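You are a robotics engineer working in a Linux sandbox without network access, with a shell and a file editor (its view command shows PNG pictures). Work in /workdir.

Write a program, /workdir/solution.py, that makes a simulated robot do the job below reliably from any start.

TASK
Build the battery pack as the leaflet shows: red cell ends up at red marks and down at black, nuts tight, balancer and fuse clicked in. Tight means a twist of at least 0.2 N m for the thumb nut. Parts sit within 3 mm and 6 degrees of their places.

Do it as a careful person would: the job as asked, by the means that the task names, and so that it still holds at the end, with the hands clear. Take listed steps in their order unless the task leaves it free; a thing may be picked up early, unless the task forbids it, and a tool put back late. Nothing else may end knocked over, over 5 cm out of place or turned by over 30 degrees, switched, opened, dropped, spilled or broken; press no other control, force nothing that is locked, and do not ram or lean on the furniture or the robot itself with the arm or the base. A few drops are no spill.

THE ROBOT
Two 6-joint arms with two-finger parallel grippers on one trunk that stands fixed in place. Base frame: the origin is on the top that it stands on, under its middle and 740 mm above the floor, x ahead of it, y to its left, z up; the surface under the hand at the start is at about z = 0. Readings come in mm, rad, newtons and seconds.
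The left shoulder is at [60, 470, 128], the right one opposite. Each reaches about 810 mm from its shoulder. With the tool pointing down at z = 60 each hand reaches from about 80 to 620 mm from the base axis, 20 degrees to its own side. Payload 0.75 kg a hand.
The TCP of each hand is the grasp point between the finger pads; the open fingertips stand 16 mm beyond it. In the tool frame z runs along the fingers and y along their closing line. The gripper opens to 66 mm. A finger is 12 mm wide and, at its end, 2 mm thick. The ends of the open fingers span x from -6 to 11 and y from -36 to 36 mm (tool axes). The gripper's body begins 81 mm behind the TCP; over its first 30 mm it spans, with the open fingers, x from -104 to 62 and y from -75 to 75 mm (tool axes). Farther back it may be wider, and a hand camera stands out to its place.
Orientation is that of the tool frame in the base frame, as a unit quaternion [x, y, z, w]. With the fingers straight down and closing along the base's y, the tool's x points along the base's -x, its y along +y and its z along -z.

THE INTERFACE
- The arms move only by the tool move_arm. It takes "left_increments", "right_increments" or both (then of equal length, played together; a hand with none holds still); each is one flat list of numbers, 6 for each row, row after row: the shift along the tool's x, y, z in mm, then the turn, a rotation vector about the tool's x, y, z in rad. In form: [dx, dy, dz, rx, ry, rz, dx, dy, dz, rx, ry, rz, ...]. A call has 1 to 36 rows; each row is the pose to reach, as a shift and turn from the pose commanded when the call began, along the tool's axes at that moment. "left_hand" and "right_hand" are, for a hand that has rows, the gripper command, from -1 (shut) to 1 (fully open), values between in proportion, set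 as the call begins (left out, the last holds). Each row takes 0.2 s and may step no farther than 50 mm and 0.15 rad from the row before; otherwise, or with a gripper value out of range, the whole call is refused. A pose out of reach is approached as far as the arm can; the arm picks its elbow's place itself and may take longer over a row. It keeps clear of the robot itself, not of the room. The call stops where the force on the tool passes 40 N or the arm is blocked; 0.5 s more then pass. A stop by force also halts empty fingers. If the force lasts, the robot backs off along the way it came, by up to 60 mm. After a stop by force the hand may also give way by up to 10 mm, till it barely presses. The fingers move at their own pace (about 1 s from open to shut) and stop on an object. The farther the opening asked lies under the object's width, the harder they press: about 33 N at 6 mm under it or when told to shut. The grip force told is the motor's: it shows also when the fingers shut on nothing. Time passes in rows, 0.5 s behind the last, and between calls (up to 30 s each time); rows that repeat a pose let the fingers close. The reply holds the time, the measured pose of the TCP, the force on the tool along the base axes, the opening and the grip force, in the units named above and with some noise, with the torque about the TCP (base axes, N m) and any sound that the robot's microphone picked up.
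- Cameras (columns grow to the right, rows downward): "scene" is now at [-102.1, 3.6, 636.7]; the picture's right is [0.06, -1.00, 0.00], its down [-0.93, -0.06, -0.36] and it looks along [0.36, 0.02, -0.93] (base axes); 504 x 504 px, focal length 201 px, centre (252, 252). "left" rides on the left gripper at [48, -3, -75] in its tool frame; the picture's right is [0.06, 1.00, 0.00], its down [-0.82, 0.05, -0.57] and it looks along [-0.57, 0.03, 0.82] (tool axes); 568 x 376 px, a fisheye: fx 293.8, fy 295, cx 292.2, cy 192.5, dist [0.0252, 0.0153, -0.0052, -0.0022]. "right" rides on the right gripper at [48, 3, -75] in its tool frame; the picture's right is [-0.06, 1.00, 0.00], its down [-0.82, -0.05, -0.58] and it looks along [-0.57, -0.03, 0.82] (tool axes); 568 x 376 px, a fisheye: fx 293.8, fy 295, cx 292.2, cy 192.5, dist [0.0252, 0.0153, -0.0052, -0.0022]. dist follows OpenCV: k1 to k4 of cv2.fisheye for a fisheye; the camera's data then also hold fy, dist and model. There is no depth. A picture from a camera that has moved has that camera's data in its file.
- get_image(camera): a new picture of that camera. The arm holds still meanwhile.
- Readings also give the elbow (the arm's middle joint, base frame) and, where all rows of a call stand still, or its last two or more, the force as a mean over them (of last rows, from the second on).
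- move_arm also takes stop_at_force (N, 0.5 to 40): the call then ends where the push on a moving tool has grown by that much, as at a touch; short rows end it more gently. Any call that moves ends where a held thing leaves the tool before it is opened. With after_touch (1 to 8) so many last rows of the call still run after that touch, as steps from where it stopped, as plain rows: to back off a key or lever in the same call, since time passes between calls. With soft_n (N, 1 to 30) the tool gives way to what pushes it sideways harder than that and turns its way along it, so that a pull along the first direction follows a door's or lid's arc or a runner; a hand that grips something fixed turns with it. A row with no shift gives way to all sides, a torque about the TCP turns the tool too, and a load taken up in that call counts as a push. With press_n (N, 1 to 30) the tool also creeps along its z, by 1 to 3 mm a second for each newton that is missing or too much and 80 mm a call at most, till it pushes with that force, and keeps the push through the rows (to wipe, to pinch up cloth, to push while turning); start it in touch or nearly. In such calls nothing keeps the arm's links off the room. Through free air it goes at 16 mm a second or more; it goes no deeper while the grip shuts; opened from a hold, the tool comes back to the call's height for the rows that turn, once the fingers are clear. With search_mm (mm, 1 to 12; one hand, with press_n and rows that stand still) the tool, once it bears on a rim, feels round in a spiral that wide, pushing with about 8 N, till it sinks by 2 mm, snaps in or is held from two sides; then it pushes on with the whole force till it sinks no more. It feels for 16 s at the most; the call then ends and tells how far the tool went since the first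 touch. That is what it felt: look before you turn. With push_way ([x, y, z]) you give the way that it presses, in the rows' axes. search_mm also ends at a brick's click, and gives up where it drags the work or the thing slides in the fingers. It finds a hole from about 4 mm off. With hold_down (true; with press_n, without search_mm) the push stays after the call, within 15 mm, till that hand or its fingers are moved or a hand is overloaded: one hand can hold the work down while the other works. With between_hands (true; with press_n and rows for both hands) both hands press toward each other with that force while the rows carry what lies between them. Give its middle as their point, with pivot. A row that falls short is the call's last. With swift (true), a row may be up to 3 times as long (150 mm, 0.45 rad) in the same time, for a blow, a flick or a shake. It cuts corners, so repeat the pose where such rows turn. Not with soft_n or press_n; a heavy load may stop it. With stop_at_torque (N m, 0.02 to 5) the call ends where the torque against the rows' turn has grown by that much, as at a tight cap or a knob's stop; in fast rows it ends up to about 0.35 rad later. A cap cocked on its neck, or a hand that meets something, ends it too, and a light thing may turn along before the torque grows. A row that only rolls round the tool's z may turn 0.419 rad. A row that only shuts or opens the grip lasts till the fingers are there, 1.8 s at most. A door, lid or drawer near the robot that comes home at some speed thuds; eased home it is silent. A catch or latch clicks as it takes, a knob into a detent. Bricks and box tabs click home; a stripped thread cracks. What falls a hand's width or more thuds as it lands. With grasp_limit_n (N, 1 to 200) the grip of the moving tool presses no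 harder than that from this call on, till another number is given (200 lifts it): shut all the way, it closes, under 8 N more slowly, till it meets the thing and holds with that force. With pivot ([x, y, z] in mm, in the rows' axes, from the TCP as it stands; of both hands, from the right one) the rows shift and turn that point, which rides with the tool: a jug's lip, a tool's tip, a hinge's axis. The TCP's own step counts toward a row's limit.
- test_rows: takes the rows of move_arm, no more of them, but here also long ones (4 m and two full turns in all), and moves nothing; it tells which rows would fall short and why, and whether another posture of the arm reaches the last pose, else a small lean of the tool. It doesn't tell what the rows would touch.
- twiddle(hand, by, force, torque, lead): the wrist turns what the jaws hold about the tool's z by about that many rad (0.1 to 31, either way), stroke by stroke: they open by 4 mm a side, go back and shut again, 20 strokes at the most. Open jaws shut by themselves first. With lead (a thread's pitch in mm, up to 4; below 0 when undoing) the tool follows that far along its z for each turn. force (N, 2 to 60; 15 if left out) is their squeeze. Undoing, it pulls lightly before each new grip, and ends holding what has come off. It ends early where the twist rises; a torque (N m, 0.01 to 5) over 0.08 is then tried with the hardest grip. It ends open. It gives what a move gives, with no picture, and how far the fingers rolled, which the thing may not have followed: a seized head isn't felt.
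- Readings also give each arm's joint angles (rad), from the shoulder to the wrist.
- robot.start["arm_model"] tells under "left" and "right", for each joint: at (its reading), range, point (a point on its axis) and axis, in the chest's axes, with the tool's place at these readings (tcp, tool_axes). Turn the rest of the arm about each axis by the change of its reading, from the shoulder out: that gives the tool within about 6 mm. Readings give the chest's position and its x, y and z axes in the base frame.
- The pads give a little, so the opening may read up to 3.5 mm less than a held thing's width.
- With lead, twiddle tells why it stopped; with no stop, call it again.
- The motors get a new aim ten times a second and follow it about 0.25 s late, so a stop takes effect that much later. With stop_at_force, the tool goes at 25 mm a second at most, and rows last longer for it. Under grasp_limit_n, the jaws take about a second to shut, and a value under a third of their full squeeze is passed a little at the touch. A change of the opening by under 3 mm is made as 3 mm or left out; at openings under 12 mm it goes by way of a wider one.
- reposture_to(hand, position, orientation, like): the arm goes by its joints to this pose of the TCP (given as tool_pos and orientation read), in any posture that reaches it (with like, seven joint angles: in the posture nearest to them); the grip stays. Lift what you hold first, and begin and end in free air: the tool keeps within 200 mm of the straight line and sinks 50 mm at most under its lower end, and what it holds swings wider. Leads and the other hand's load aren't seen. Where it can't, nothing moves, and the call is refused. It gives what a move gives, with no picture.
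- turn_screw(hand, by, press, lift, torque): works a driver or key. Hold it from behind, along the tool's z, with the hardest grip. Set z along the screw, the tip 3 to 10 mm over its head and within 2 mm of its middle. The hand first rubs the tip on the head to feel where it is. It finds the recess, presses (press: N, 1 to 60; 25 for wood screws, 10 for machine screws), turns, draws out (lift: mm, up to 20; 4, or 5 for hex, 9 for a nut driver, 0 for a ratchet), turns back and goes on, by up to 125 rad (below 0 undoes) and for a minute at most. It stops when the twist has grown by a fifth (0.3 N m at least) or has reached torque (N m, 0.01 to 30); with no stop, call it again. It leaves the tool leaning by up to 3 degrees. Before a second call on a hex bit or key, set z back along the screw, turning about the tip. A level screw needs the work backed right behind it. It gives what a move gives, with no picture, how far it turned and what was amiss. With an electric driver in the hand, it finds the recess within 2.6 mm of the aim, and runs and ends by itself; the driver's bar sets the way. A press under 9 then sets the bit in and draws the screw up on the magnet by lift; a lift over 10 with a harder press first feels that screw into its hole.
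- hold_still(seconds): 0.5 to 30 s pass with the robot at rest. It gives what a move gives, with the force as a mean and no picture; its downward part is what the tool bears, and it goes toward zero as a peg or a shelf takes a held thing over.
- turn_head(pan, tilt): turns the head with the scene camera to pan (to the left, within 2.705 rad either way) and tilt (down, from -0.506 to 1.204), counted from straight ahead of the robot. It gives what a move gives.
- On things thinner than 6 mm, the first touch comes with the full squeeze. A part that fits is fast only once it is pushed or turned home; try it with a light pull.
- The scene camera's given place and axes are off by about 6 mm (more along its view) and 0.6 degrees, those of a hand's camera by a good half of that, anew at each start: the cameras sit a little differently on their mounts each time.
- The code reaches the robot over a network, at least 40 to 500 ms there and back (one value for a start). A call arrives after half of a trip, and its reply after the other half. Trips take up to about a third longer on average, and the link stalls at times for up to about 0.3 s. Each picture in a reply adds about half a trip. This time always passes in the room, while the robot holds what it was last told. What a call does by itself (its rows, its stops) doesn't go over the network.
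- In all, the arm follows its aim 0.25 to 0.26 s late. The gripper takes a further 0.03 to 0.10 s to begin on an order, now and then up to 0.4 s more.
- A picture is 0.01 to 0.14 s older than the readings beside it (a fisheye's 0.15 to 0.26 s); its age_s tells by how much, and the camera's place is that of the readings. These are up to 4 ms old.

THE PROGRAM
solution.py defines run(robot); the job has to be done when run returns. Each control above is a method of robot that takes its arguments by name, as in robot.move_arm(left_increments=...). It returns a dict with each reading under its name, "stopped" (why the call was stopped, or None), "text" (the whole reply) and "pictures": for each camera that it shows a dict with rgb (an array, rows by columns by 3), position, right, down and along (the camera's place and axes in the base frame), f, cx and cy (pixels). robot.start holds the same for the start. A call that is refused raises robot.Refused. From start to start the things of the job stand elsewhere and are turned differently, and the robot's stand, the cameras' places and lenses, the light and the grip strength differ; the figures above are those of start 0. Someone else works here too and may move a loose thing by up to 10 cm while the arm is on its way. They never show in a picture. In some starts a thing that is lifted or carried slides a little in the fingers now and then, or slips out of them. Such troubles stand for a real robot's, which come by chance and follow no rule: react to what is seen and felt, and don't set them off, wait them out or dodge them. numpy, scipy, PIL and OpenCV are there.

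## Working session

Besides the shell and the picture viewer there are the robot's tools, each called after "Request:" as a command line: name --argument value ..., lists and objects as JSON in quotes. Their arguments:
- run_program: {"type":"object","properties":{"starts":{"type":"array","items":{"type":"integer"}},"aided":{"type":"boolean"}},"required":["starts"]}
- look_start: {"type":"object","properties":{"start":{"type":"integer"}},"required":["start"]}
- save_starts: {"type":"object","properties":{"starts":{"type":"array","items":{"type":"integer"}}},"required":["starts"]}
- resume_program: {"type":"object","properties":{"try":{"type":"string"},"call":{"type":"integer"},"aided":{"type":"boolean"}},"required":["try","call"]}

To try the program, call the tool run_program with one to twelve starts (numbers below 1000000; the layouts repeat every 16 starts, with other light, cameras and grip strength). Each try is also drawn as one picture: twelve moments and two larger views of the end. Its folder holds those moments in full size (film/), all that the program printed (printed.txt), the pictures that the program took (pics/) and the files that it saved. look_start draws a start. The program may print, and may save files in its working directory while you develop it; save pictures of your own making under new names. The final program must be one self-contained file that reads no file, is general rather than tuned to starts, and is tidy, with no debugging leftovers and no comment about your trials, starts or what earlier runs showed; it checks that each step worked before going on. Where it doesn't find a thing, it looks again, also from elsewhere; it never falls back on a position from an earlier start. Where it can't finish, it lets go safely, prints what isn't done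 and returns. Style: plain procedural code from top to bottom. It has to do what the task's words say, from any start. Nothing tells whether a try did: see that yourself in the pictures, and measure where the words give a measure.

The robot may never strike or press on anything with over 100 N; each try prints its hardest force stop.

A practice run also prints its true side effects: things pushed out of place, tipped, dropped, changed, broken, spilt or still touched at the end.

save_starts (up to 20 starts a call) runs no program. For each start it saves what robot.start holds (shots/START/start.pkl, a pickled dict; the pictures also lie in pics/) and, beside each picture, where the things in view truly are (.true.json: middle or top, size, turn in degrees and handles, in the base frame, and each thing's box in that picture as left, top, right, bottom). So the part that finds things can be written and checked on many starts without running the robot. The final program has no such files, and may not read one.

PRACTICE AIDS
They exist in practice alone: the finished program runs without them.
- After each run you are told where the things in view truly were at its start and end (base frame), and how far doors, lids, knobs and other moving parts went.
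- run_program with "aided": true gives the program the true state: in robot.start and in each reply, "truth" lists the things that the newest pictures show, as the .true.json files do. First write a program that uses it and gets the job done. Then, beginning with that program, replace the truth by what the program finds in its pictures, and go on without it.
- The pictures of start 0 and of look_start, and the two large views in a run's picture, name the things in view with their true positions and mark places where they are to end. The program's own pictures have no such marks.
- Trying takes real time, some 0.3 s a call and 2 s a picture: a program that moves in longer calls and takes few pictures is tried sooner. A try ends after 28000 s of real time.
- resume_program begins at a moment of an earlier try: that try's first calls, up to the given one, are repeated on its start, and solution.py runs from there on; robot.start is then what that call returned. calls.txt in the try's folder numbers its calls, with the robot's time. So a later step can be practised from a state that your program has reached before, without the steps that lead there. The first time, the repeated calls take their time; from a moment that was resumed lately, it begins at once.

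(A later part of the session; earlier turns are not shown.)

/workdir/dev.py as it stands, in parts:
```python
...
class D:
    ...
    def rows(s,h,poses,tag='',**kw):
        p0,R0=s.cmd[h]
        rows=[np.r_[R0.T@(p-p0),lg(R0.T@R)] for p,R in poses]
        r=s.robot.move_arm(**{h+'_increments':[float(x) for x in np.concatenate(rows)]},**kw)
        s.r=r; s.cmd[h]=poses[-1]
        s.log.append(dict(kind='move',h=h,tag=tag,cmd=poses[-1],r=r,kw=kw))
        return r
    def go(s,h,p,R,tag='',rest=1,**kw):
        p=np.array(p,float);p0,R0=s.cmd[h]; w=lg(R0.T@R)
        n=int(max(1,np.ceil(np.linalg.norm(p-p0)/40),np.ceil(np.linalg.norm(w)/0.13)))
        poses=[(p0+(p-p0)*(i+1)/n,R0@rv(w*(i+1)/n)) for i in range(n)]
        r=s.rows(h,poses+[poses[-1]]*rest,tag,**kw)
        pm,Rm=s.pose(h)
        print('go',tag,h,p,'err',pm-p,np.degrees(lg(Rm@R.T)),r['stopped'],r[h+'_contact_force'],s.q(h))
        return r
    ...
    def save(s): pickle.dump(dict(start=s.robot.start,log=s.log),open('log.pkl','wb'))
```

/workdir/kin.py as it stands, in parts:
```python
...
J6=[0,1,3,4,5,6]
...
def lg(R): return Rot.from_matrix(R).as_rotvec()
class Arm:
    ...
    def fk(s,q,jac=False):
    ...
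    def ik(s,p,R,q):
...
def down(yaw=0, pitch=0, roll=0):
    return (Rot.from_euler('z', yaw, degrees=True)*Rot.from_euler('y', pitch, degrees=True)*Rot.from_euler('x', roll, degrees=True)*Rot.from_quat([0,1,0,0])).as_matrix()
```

```bash
cd /workdir; sed -n 1,36p runs/004_start0/printed.txt; sed -n 5,31p runs/004_start5/printed.txt; python3 -c "
import pickle
from PIL import Image, ImageDraw
L=pickle.load(open('runs/004_start0/log.pkl','rb'))['log']
P=[(i,e) for i,e in enumerate(L) if e['kind']=='pic' and e['tag']!='step']
print([(i,e['tag']) for i,e in P])
"; cat > show.py <<'EOF'
import pickle,sys
from PIL import Image, ImageDraw
import numpy as np
def grid(ims,out,cols=2,scale=1.7):
    o=[]
    for t,a in ims:
        im=Image.fromarray(np.asarray(a,np.uint8)); im=im.resize((int(im.width*scale),int(im.height*scale)),Image.BICUBIC)
        ImageDraw.Draw(im).text((4,4),str(t),fill=(255,255,0)); o.append(im)
    w=max(i.width for i in o);h=max(i.height for i in o)
    W=Image.new('RGB',(w*cols,h*((len(o)+cols-1)//cols)))
    for k,i in enumerate(o): W.paste(i,((k%cols)*w,(k//cols)*h))
    W.save(out)
if __name__=='__main__':
    run,out,scale,cols=sys.argv[1:5]
    L=pickle.load(open(run+'/log.pkl','rb'))['log']
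    grid([(a+' '+L[int(a)]['tag'],L[int(a)]['pic']['rgb']) for a in sys.argv[5:]],out,int(cols),float(scale))
EOF
```

```text
go  right [ 230. -400.  220.] err [-0.2  0.8  0. ] [ 0.917 -0.344  0.   ] None [3.3, 3.5, 3.4] [ 0.382 -0.593  2.131  0.012  1.592  0.382]
go  left [200. 200. 220.] err [ 4.3 -0.6 -2.4] [ 0.229 -0.229  0.   ] None [4.2, -6.5, 3.0] [ 1.084 -0.173  1.798 -0.003  1.517  1.082]
go base left [190.716  44.501 196.141] err [ 2.484  3.499 -4.741] [ 0.235 -0.34  -0.052] None [-3.4, 9.4, -3.4] [ 1.267  0.291  1.304 -0.005  1.55   1.3  ]
go base left [208.822  45.133 128.526] err [-3.322  0.067  4.074] [-0.334 -0.579 -0.052] None [0.4, -1.6, 2.7] [ 1.244  0.328  1.445 -0.007  1.36   1.278]
0.004 [ 0.01  -0.007  0.007 -0.01  -0.001  0.01 ] [-2.8, 5.9, -0.6] [-0.06, -0.11, 0.04]
0.008 [ 0.01   0.002  0.002 -0.006  0.005  0.01 ] [-2.7, 10.3, -1.9] [-0.1, -0.12, -0.05]
0.012 [ 0.01   0.007  0.    -0.003  0.008  0.01 ] [-3.1, 9.8, -1.7] [-0.04, -0.05, -0.09]
0.016 [ 0.014  0.012 -0.009 -0.001  0.017  0.013] [-1.5, 8.5, -2.2] [-0.08, -0.08, -0.13]
0.02 [ 0.016  0.012 -0.009  0.004  0.017  0.024] [-1.2, 5.7, 0.0] [0.07, -0.06, -0.12]
0.024 [ 0.023  0.019 -0.016  0.006  0.022  0.031] [-2.9, 11.5, -1.9] [-0.1, -0.09, -0.15]
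0.028 [ 0.023  0.026 -0.024  0.016  0.031  0.031] [-1.9, 10.8, -1.9] [-0.11, -0.11, -0.1]
0.024 [ 0.023  0.028 -0.024  0.016  0.026  0.031] [0.1, 2.2, -0.2] [0.04, 0.09, 0.13]
0.02 [ 0.023  0.028 -0.024  0.008  0.019  0.027] [1.6, -5.3, 1.6] [0.07, 0.12, 0.16]
0.016 [ 0.021  0.028 -0.024  0.008  0.02   0.022] [0.8, -5.8, 0.5] [-0.12, 0.04, 0.15]
0.012 [ 0.019  0.026 -0.023 -0.001  0.019  0.018] [2.5, -9.3, 0.5] [0.05, 0.09, 0.07]
0.008 [ 0.016  0.026 -0.017 -0.001  0.012  0.013] [3.2, -11.4, 0.7] [0.09, 0.02, 0.14]
0.004 [ 0.014  0.019 -0.005 -0.008  0.003  0.011] [3.1, -11.1, 0.5] [0.11, 0.11, 0.14]
0.0 [ 0.007  0.019 -0.005 -0.008  0.003  0.006] [2.2, -6.7, -1.5] [-0.13, 0.02, 0.13]
-0.004 [ 0.003  0.016 -0.003 -0.013 -0.001  0.004] [3.4, -11.9, 1.0] [0.04, 0.09, 0.12]
-0.008 [ 0.002  0.012  0.002 -0.018 -0.006  0.001] [2.9, -11.5, 0.5] [0.07, 0.1, 0.15]
-0.012 [-0.005  0.011  0.004 -0.018 -0.006 -0.004] [2.6, -9.3, -0.6] [-0.05, 0.03, 0.13]
-0.016 [-0.007  0.007  0.004 -0.025 -0.008 -0.004] [3.5, -11.6, -0.2] [0.05, 0.09, 0.11]
-0.012 [-0.007  0.005  0.007 -0.025 -0.011 -0.004] [3.0, -11.4, -0.3] [0.14, -0.05, 0.0]
-0.008 [-0.007  0.005  0.007 -0.02  -0.004 -0.004] [2.5, -4.3, -0.9] [0.07, 0.06, -0.01]
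-0.004 [-0.007  0.005  0.005 -0.015  0.001 -0.003] [-2.1, 4.2, -2.3] [0.02, -0.05, -0.07]
0.0 [-0.005  0.005 -0.005 -0.01   0.01  -0.001] [-2.0, 8.8, -2.7] [-0.09, -0.11, -0.07]
0.004 [-0.002  0.005 -0.005 -0.008  0.006  0.003] [-1.2, 2.5, 0.8] [0.1, -0.02, -0.11]
0.008 [ 0.003  0.007 -0.005 -0.006  0.008  0.006] [-1.9, 9.2, -0.7] [-0.06, -0.11, -0.14]
0.012 [ 0.007  0.009 -0.009 -0.003  0.015  0.008] [-2.1, 10.7, -2.4] [-0.07, -0.09, -0.15]
0.016 [ 0.014  0.014 -0.016  0.001  0.022  0.013] [-2.7, 10.8, -2.6] [-0.08, -0.08, -0.17]
go base left [190.716  44.501 196.141] err [  1.284   2.899 -12.841] [ 1.491 -0.089  0.177] None [1.6, -1.5, -5.2] [ 1.272  0.309  1.306 -0.009  1.553  1.309]
go base left [247.089  46.47  212.117] err [-2.289  1.33  -0.917] [ 0.635 -0.65   0.217] None [-7.5, 11.0, -4.4] [1.033 0.485 0.972 0.302 1.847 1.131]
go base left [115.831  41.886 210.432] err [-1.031 -3.286 -2.532] [ 0.5   -0.498 -0.168] None [0.5, -8.5, 2.5] [ 1.606  0.262  1.333 -0.356  1.578  1.639]
go base left [194.475 112.826 187.163] err [-2.175 -1.026 -3.363] [ 0.472 -0.678  0.185] None [2.5, -9.4, 1.8] [ 1.223  0.086  1.613 -0.014  1.447  0.476]
go base left [202.504 116.485 187.163] err [-1.504 -0.085 -3.563] [ 0.657 -0.475  0.107] None [-1.1, -2.1, -0.5] [ 1.197  0.086  1.614 -0.012  1.45  -0.337]
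go base left [205.994  16.546 187.163] err [ 3.506  4.254 -1.963] [ 0.415 -0.56   0.107] None [-2.1, 12.1, -4.6] [ 1.255  0.41   1.141 -0.01   1.593 -0.281]
0.004 [ 0.001 -0.008  0.003 -0.006  0.     0.005] [-1.8, 4.0, 0.9] [0.08, -0.02, 0.04]
0.008 [ 0.006 -0.003  0.003 -0.006  0.007  0.007] [-1.6, 9.0, -1.8] [-0.02, -0.09, -0.14]
0.012 [ 0.01   0.004 -0.004  0.006  0.015  0.01 ] [-2.5, 9.9, -2.8] [-0.01, -0.03, -0.06]
0.016 [ 0.013  0.009 -0.009  0.008  0.021  0.014] [-2.6, 10.6, -2.7] [-0.05, -0.1, -0.14]
0.02 [ 0.02   0.011 -0.009  0.008  0.019  0.019] [-1.7, 7.6, -0.6] [0.09, -0.03, -0.1]
0.024 [ 0.026  0.02  -0.016  0.009  0.026  0.022] [-2.3, 11.9, -2.7] [-0.11, -0.1, -0.13]
0.028 [ 0.026  0.023 -0.023  0.022  0.029  0.024] [-2.4, 10.2, -0.8] [0.1, -0.07, -0.16]
0.024 [ 0.026  0.023 -0.025  0.02   0.026  0.026] [-1.4, 7.1, -0.8] [0.04, 0.09, 0.03]
0.02 [ 0.026  0.023 -0.025  0.018  0.024  0.024] [0.0, -0.9, 0.2] [0.09, 0.1, 0.11]
0.016 [ 0.022  0.023 -0.025  0.009  0.022  0.024] [0.8, -5.7, 0.9] [0.08, 0.09, 0.1]
0.012 [ 0.017  0.023 -0.023  0.009  0.021  0.019] [1.4, -9.1, 1.6] [0.08, 0.09, 0.13]
0.008 [ 0.013  0.023 -0.011  0.002  0.003  0.019] [3.3, -12.2, -0.1] [0.03, 0.13, 0.12]
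0.004 [ 0.008  0.022 -0.009  0.001  0.005  0.014] [2.7, -9.5, -0.6] [-0.1, 0.07, 0.14]
0.0 [ 0.005  0.02  -0.008 -0.006  0.003  0.007] [3.3, -13.0, 1.0] [0.02, 0.08, 0.14]
-0.004 [ 0.001  0.013 -0.004 -0.013  0.003  0.001] [4.6, -14.1, 1.1] [0.09, 0.11, 0.03]
-0.008 [-0.001  0.004  0.008 -0.017 -0.011  0.001] [1.5, -7.9, -1.6] [-0.05, -0.08, 0.09]
-0.012 [-0.008  0.004  0.008 -0.017 -0.007 -0.006] [2.2, -8.4, -2.1] [-0.04, -0.13, 0.12]
-0.016 [-0.008 -0.003  0.015 -0.02  -0.019 -0.006] [4.1, -13.9, 0.8] [0.05, 0.13, 0.11]
-0.012 [-0.009 -0.003  0.015 -0.02  -0.013 -0.006] [0.2, -1.1, -2.0] [-0.11, 0.04, 0.02]
-0.008 [-0.008 -0.003  0.015 -0.02  -0.011 -0.006] [1.0, -0.2, -1.7] [0.07, 0.08, -0.08]
-0.004 [-0.006 -0.003  0.013 -0.013 -0.009 -0.006] [-0.7, 3.1, -2.1] [-0.03, -0.09, -0.13]
0.0 [-0.002 -0.003  0.006 -0.01   0.003 -0.004] [-3.2, 11.3, -2.4] [-0.03, -0.09, -0.18]
0.004 [ 0.005 -0.003  0.005 -0.01   0.001  0.001] [-0.5, 4.8, -1.3] [0.13, -0.06, -0.14]
0.008 [0.006 0.001 0.003 0.001 0.008 0.005] [-2.8, 10.2, -2.4] [0.01, 0.02, -0.04]
0.012 [0.01  0.001 0.001 0.004 0.005 0.008] [-1.8, 7.1, -0.4] [0.07, -0.02, -0.07]
0.016 [ 0.015  0.004 -0.001  0.006  0.01   0.01 ] [-2.6, 11.9, -2.1] [-0.08, -0.11, -0.17]
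go base left [187.814  14.258 196.141] err [  3.686   1.442 -10.741] [ 1.359  0.313 -0.233] None [-0.1, 1.0, -4.9] [1.29  0.426 1.117 0.    1.625 1.407]
[(3, 'base'), (5, 'base'), (46, 'base'), (48, 'base'), (50, 'base'), (52, 'base'), (54, 'base'), (56, 'base'), (58, 'base'), (60, 'base'), (62, 'base'), (64, 'base'), (66, 'base'), (68, 'frame'), (70, 'frame'), (72, 'frame'), (74, 'frame'), (76, 'frame'), (78, 'frame'), (81, 'gap'), (83, 'gap'), (85, 'gap'), (87, 'gap'), (89, 'gap'), (91, 'bar'), (93, 'bar'), (95, 'bar'), (98, 'base'), (100, 'base'), (102, 'leaf'), (104, '')]
```

```bash
cd /workdir; python3 show.py runs/004_start0 v/a.png 1.15 3 3 5 46 48 50 52 54 56 58 60 62 64; python3 show.py runs/004_start0 v/b.png 1.7 2 68 70 72 74 76 78;  python3 show.py runs/004_start0 v/c.png 1.15 3 81 83 85 87 89 91 93 95 98 100 102
```

```text
(no output)
```

View /workdir/v/a.png

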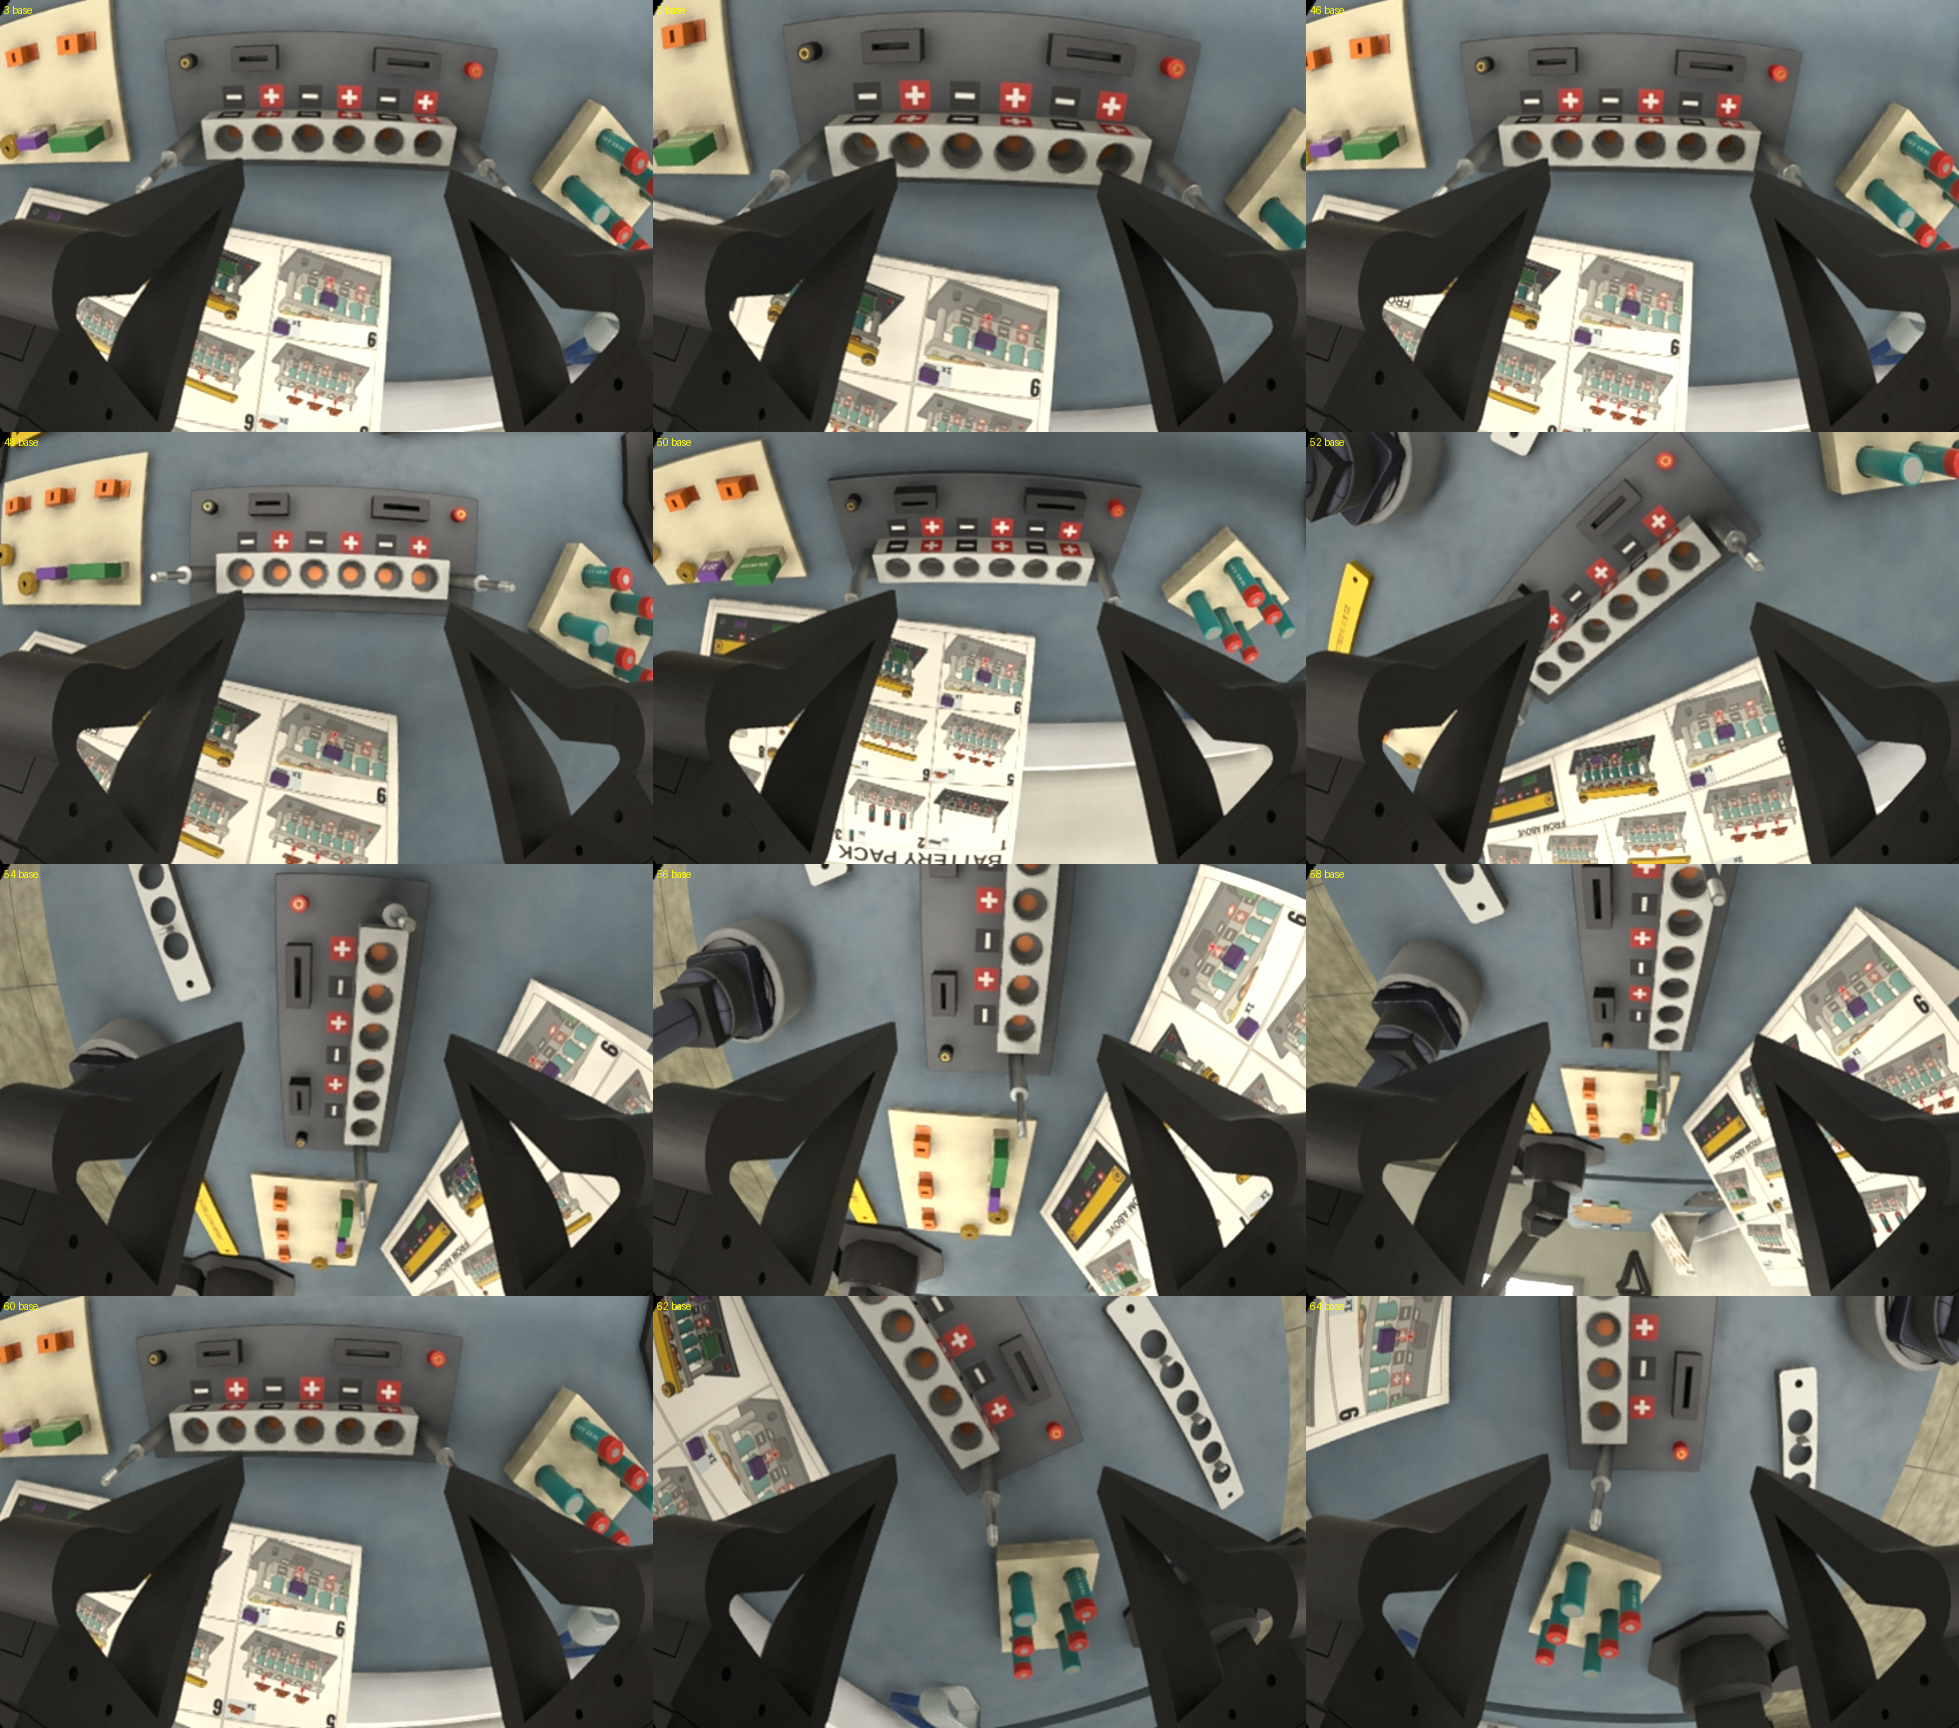

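View /workdir/v/b.png

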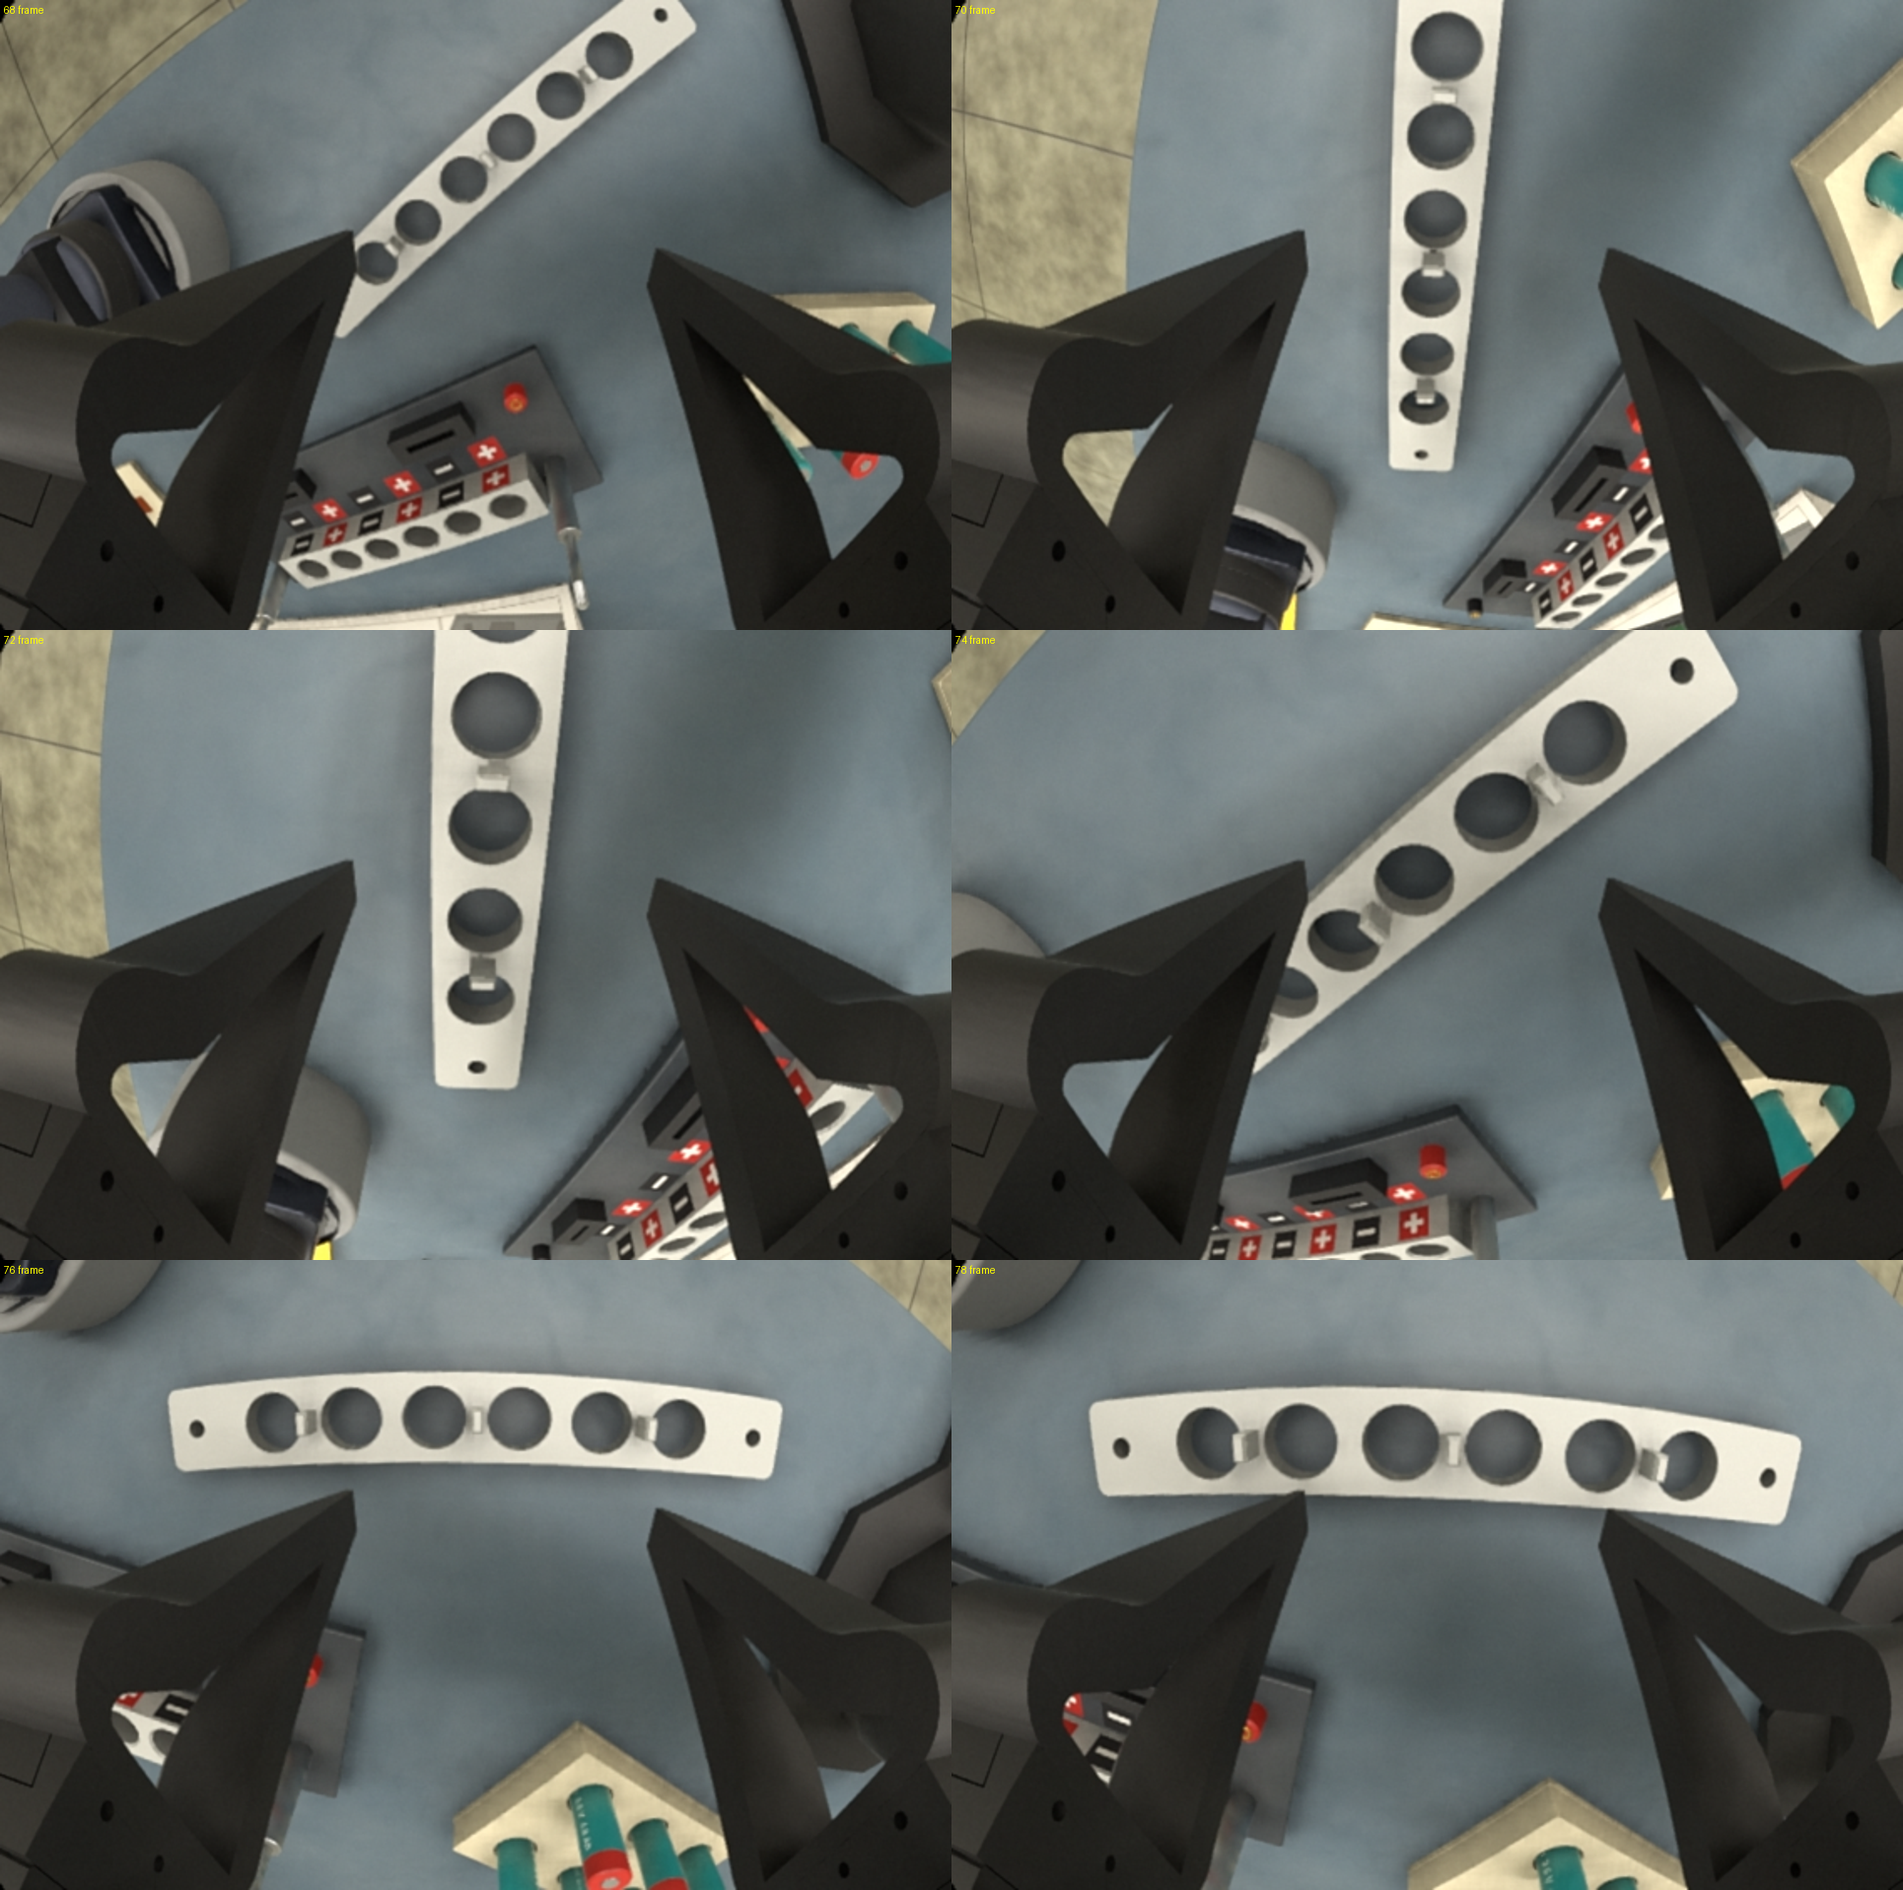

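View /workdir/v/c.png

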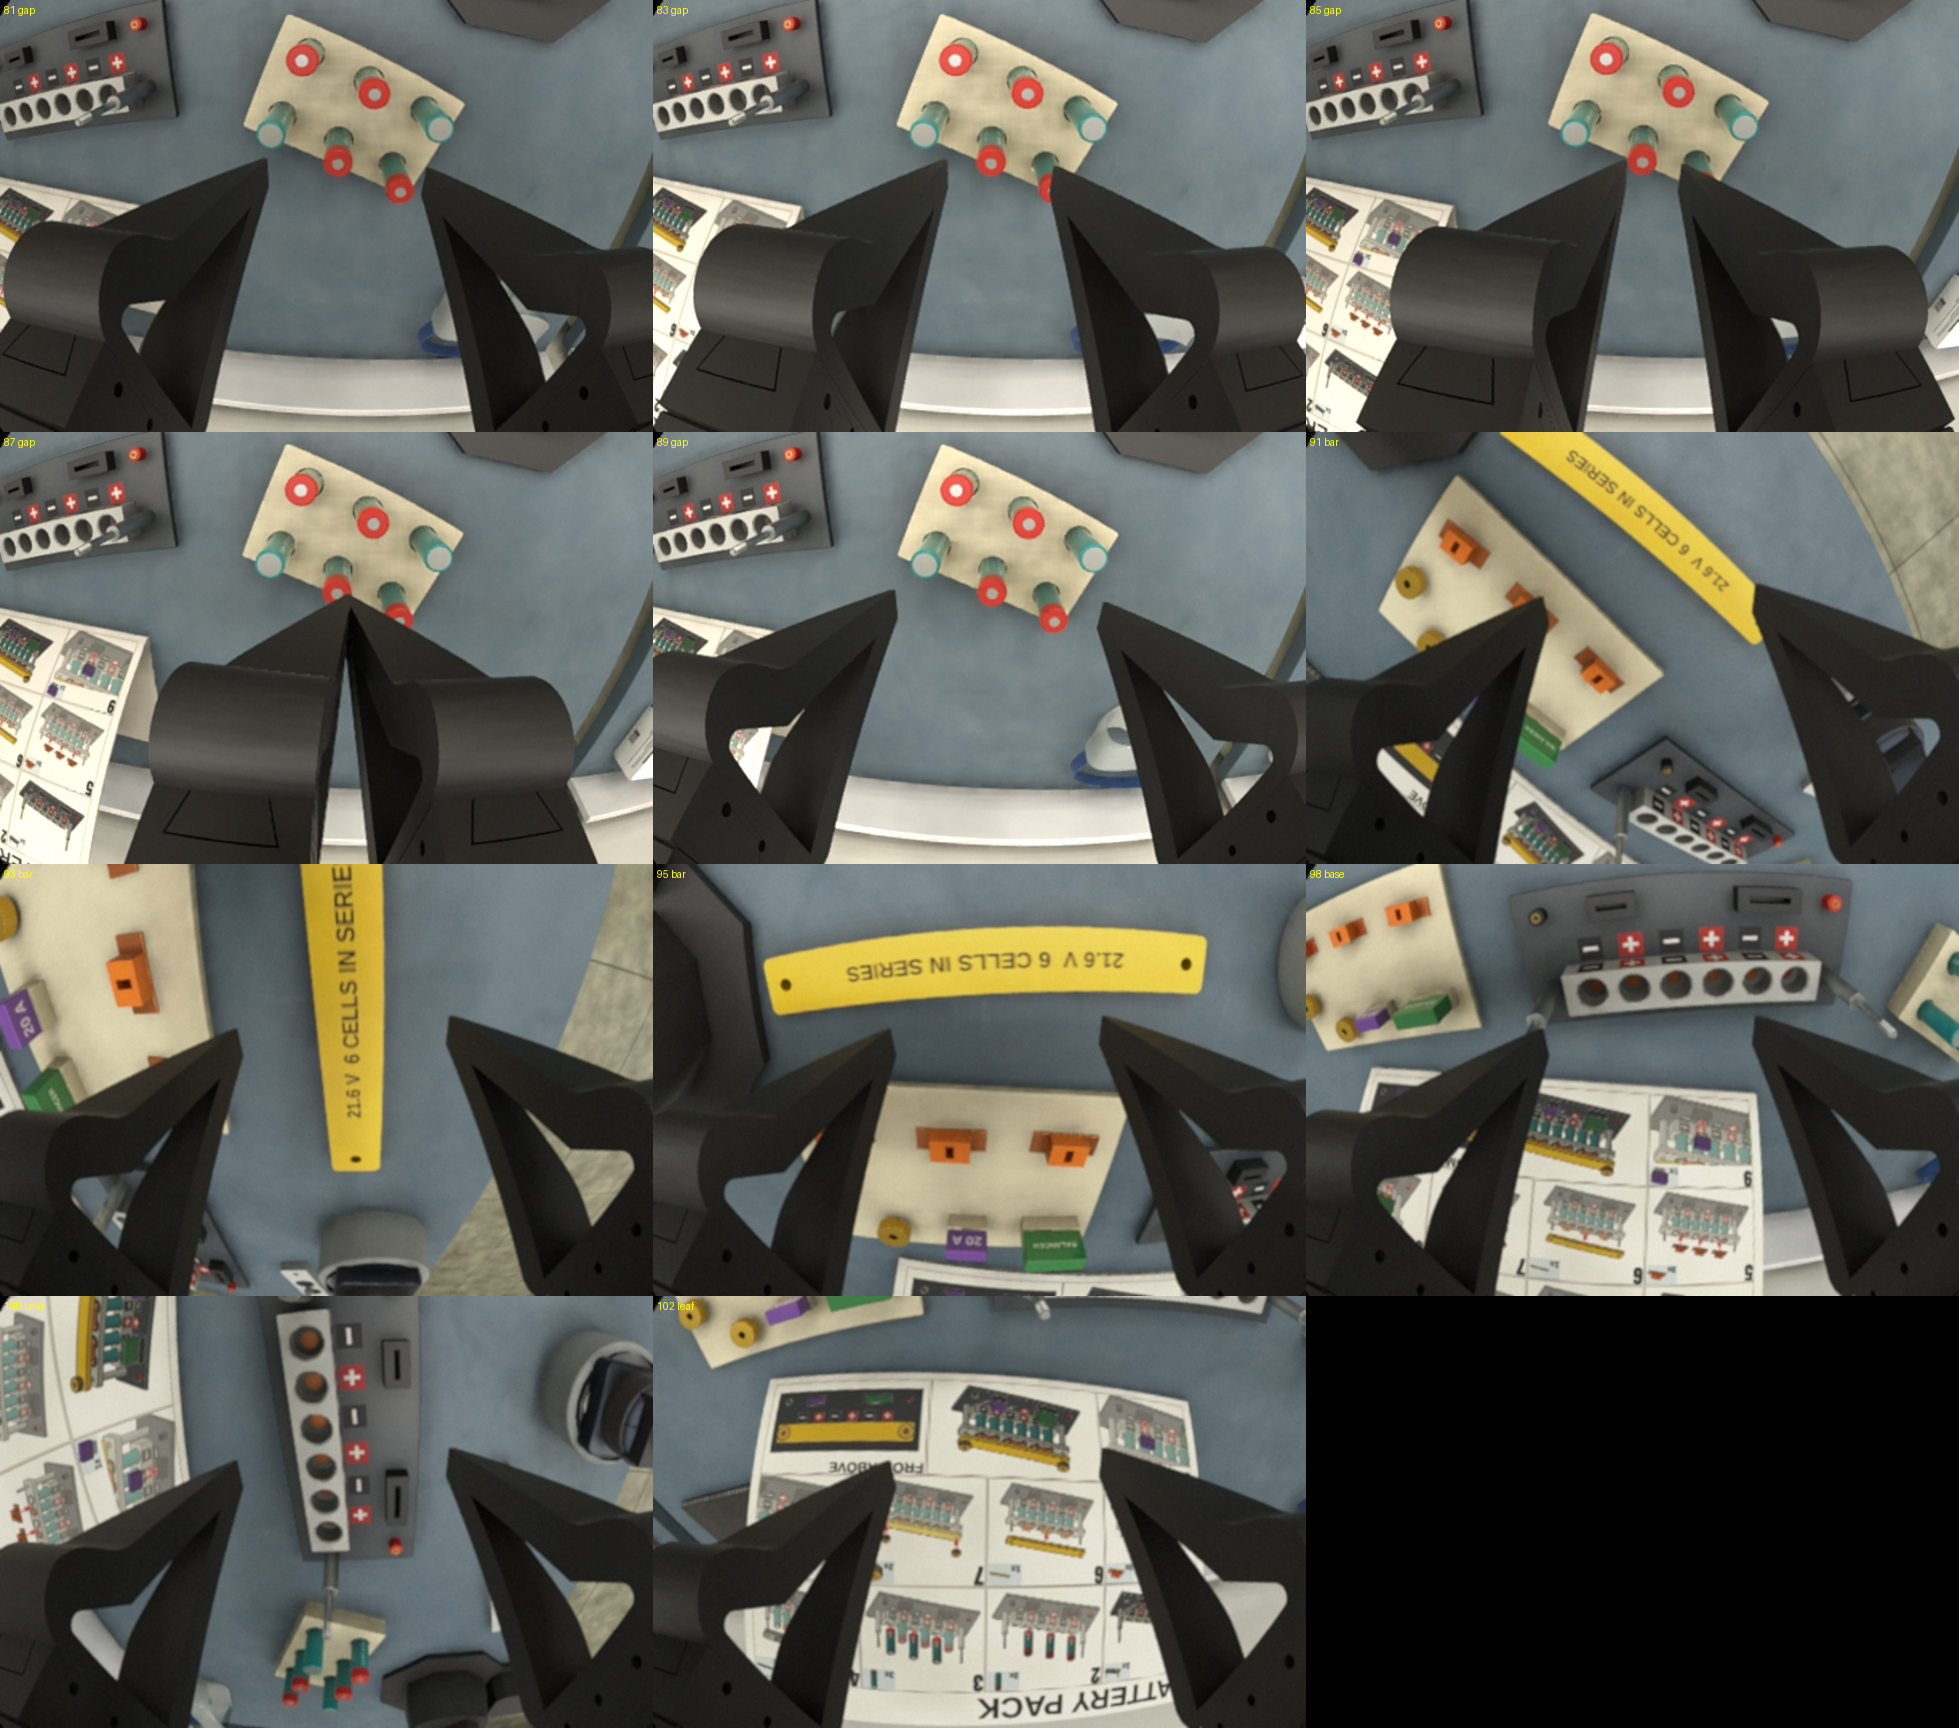

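```bash
cd /workdir; cat > solution.py <<'EOF'
import sys; sys.path.insert(0,'/workdir')
from dev import *
def run(robot):
    d=D(robot); t0=time.time(); h='left'; A=d.arm[h]
    def rec(tag):
        d.log[-1]['tag']=tag
    def hold(s):
        d.r=robot.hold_still(seconds=s); d.log.append(dict(kind='move',h=h,tag=f'hold{s}',cmd=d.cmd[h],r=d.r))
    try:
        d.go('right',[230,-400,220],down())
        d.go('left',[200,60,200],down(-60))
        for i in range(4): hold(0.5)
        for i in range(2): hold(3)
        for i in range(10): d.rows(h,[d.cmd[h]],'zero1')
        for i in range(6): d.rows(h,[d.cmd[h]]*8,'zero8')
        for i in range(2): hold(1)
        for ax in range(3):
            for sg in (1,-1):
                for i in range(9):
                    p,R=d.cmd[h]; d.rows(h,[(p+sg*np.eye(3)[ax]*1.0,R)],f'step{ax}{sg:+d}')
        for k in range(4):
            for sg in (-1,1):
                p,R=d.cmd[h]; d.rows(h,[(p+sg*np.eye(3)[2]*2.0*(i+1),R) for i in range(15)],f'ramp{sg:+d}')
        for k in range(3):
            for sg in (-1,1):
                p,R=d.cmd[h]; d.rows(h,[(p+sg*np.eye(3)[2]*2.0*(i+1),R) for i in range(15)],f'rampf{sg:+d}',stop_at_force=30)
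    finally:
        d.save(); print('real',time.time()-t0, t0)
EOF
cat > an1.py <<'EOF'
import pickle,sys
from kin import *
np.set_printoptions(precision=1,suppress=True,linewidth=200,formatter={'float':lambda x:f'{x:6.1f}'})
D=pickle.load(open(sys.argv[1]+'/log.pkl','rb')); st=D['start']
def fine(A,r,h):
    q=np.array(r[h+'_joint angles'])[J6]; p,R,J,_=A.fk(q,True)
    e=np.r_[np.array(r[h+'_tool_pos'])-p,lg(Rot.from_quat(r[h+'_orientation']).as_matrix()@R.T)]
    W=np.r_[[1/0.1]*3,[1/0.001]*3]
    return q+np.linalg.lstsq(np.vstack([J*W[:,None],np.eye(6)/0.0004]),np.r_[e*W,np.zeros(6)],rcond=None)[0],J
for e in D['log']:
    if e['kind']!='move' or e['h']!='left': continue
    h='left';A=Arm(st,h);r=e['r'];q,J=fine(A,r,h);qc,_=A.ik(*e['cmd'],q)
    tau=J[:3].T@np.array(r[h+'_contact_force'])/1000+J[3:].T@np.array(r[h+'_wrist_torque'])
    print(f"{e['tag']:8s} {r['time_s']:5.1f}",np.array(r[h+'_tool_pos'])-e['cmd'][0],(q-qc)*1000,tau*10,r['stopped'] or '')
EOF
```

```text
(no output)
```

Request:
run_program --starts '[3]'

```text
start 3: the program ran to its end; ended at 139 s after 94 calls; force stops 0; side effects: none; picture: runs/005_start3/film.png
truly, at the start (base frame, mm): pack base middle [170.0, 107.0, 58.0], turned -95.0 degrees; round cell middle [254.0, 369.0, 40.0], turned -96.0 degrees; round cell middle [204.0, 426.0, 40.0], turned -46.0 degrees; round cell middle [194.0, 322.0, 40.0], turned 4.0 degrees; round cell middle [249.0, 317.0, 40.0], turned 54.0 degrees; round cell middle [199.0, 374.0, 40.0], turned 104.0 degrees; round cell middle [259.0, 421.0, 40.0], turned 154.0 degrees; cell frame middle [50.0, 226.0, 12.0], turned -94.0 degrees; clamp bar middle [26.0, -198.0, 5.0], turned -123.0 degrees; cell link middle [178.0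, -188.0, 15.0], turned -74.0 degrees; cell link middle [201.0, -256.0, 15.0], turned -70.0 degrees; cell link middle [225.0, -324.0, 15.0], turned -66.0 degrees; thumb nut middle [301.0, -269.0, 15.0], turned -71.0 degrees; thumb nut middle [283.0, -323.0, 15.0], turned -71.0 degrees; balancer module middle [252.0, -159.0, 30.0], turned -71.0 degrees; fuse middle [273.0, -219.0, 26.0], turned -71.0 degrees
truly, at the end (base frame, mm): pack base middle [170.0, 107.0, 58.0], turned -95.0 degrees; round cell middle [254.0, 369.0, 40.0], turned -96.0 degrees; round cell middle [204.0, 426.0, 40.0], turned -46.0 degrees; round cell middle [194.0, 322.0, 40.0], turned 4.0 degrees; round cell middle [249.0, 317.0, 40.0], turned 54.0 degrees; round cell middle [199.0, 374.0, 40.0], turned 104.0 degrees; round cell middle [259.0, 421.0, 40.0], turned 154.0 degrees; cell frame middle [50.0, 226.0, 12.0], turned -94.0 degrees; clamp bar middle [26.0, -198.0, 5.0], turned -123.0 degrees; cell link middle [178.0, -188.0, 15.0], turned -74.0 degrees; cell link middle [201.0, -256.0, 15.0], turned -70.0 degrees; cell link middle [225.0, -324.0, 15.0], turned -66.0 degrees; thumb nut middle [301.0, -269.0, 15.0], turned -71.0 degrees; thumb nut middle [283.0, -323.0, 15.0], turned -71.0 degrees; balancer module middle [252.0, -159.0, 30.0], turned -71.0 degrees; fuse middle [273.0, -219.0, 26.0], turned -71.0 degrees
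go  right [ 230. -400.  220.] err [ 0.   2.5 -2.8] [ 0.802 -0.229  0.115] None [4.1, 5.0, 2.9] [ 0.389 -0.588  2.138  0.012  1.583  0.386]
go  left [200.  60. 200.] err [1.8 2.1 0.4] [0.668 0.011 0.51 ] None [-2.6, 9.6, -4.2] [ 1.237  0.257  1.325 -0.003  1.571  0.197]
real 143.95053887367249 1798355429.5121577
```

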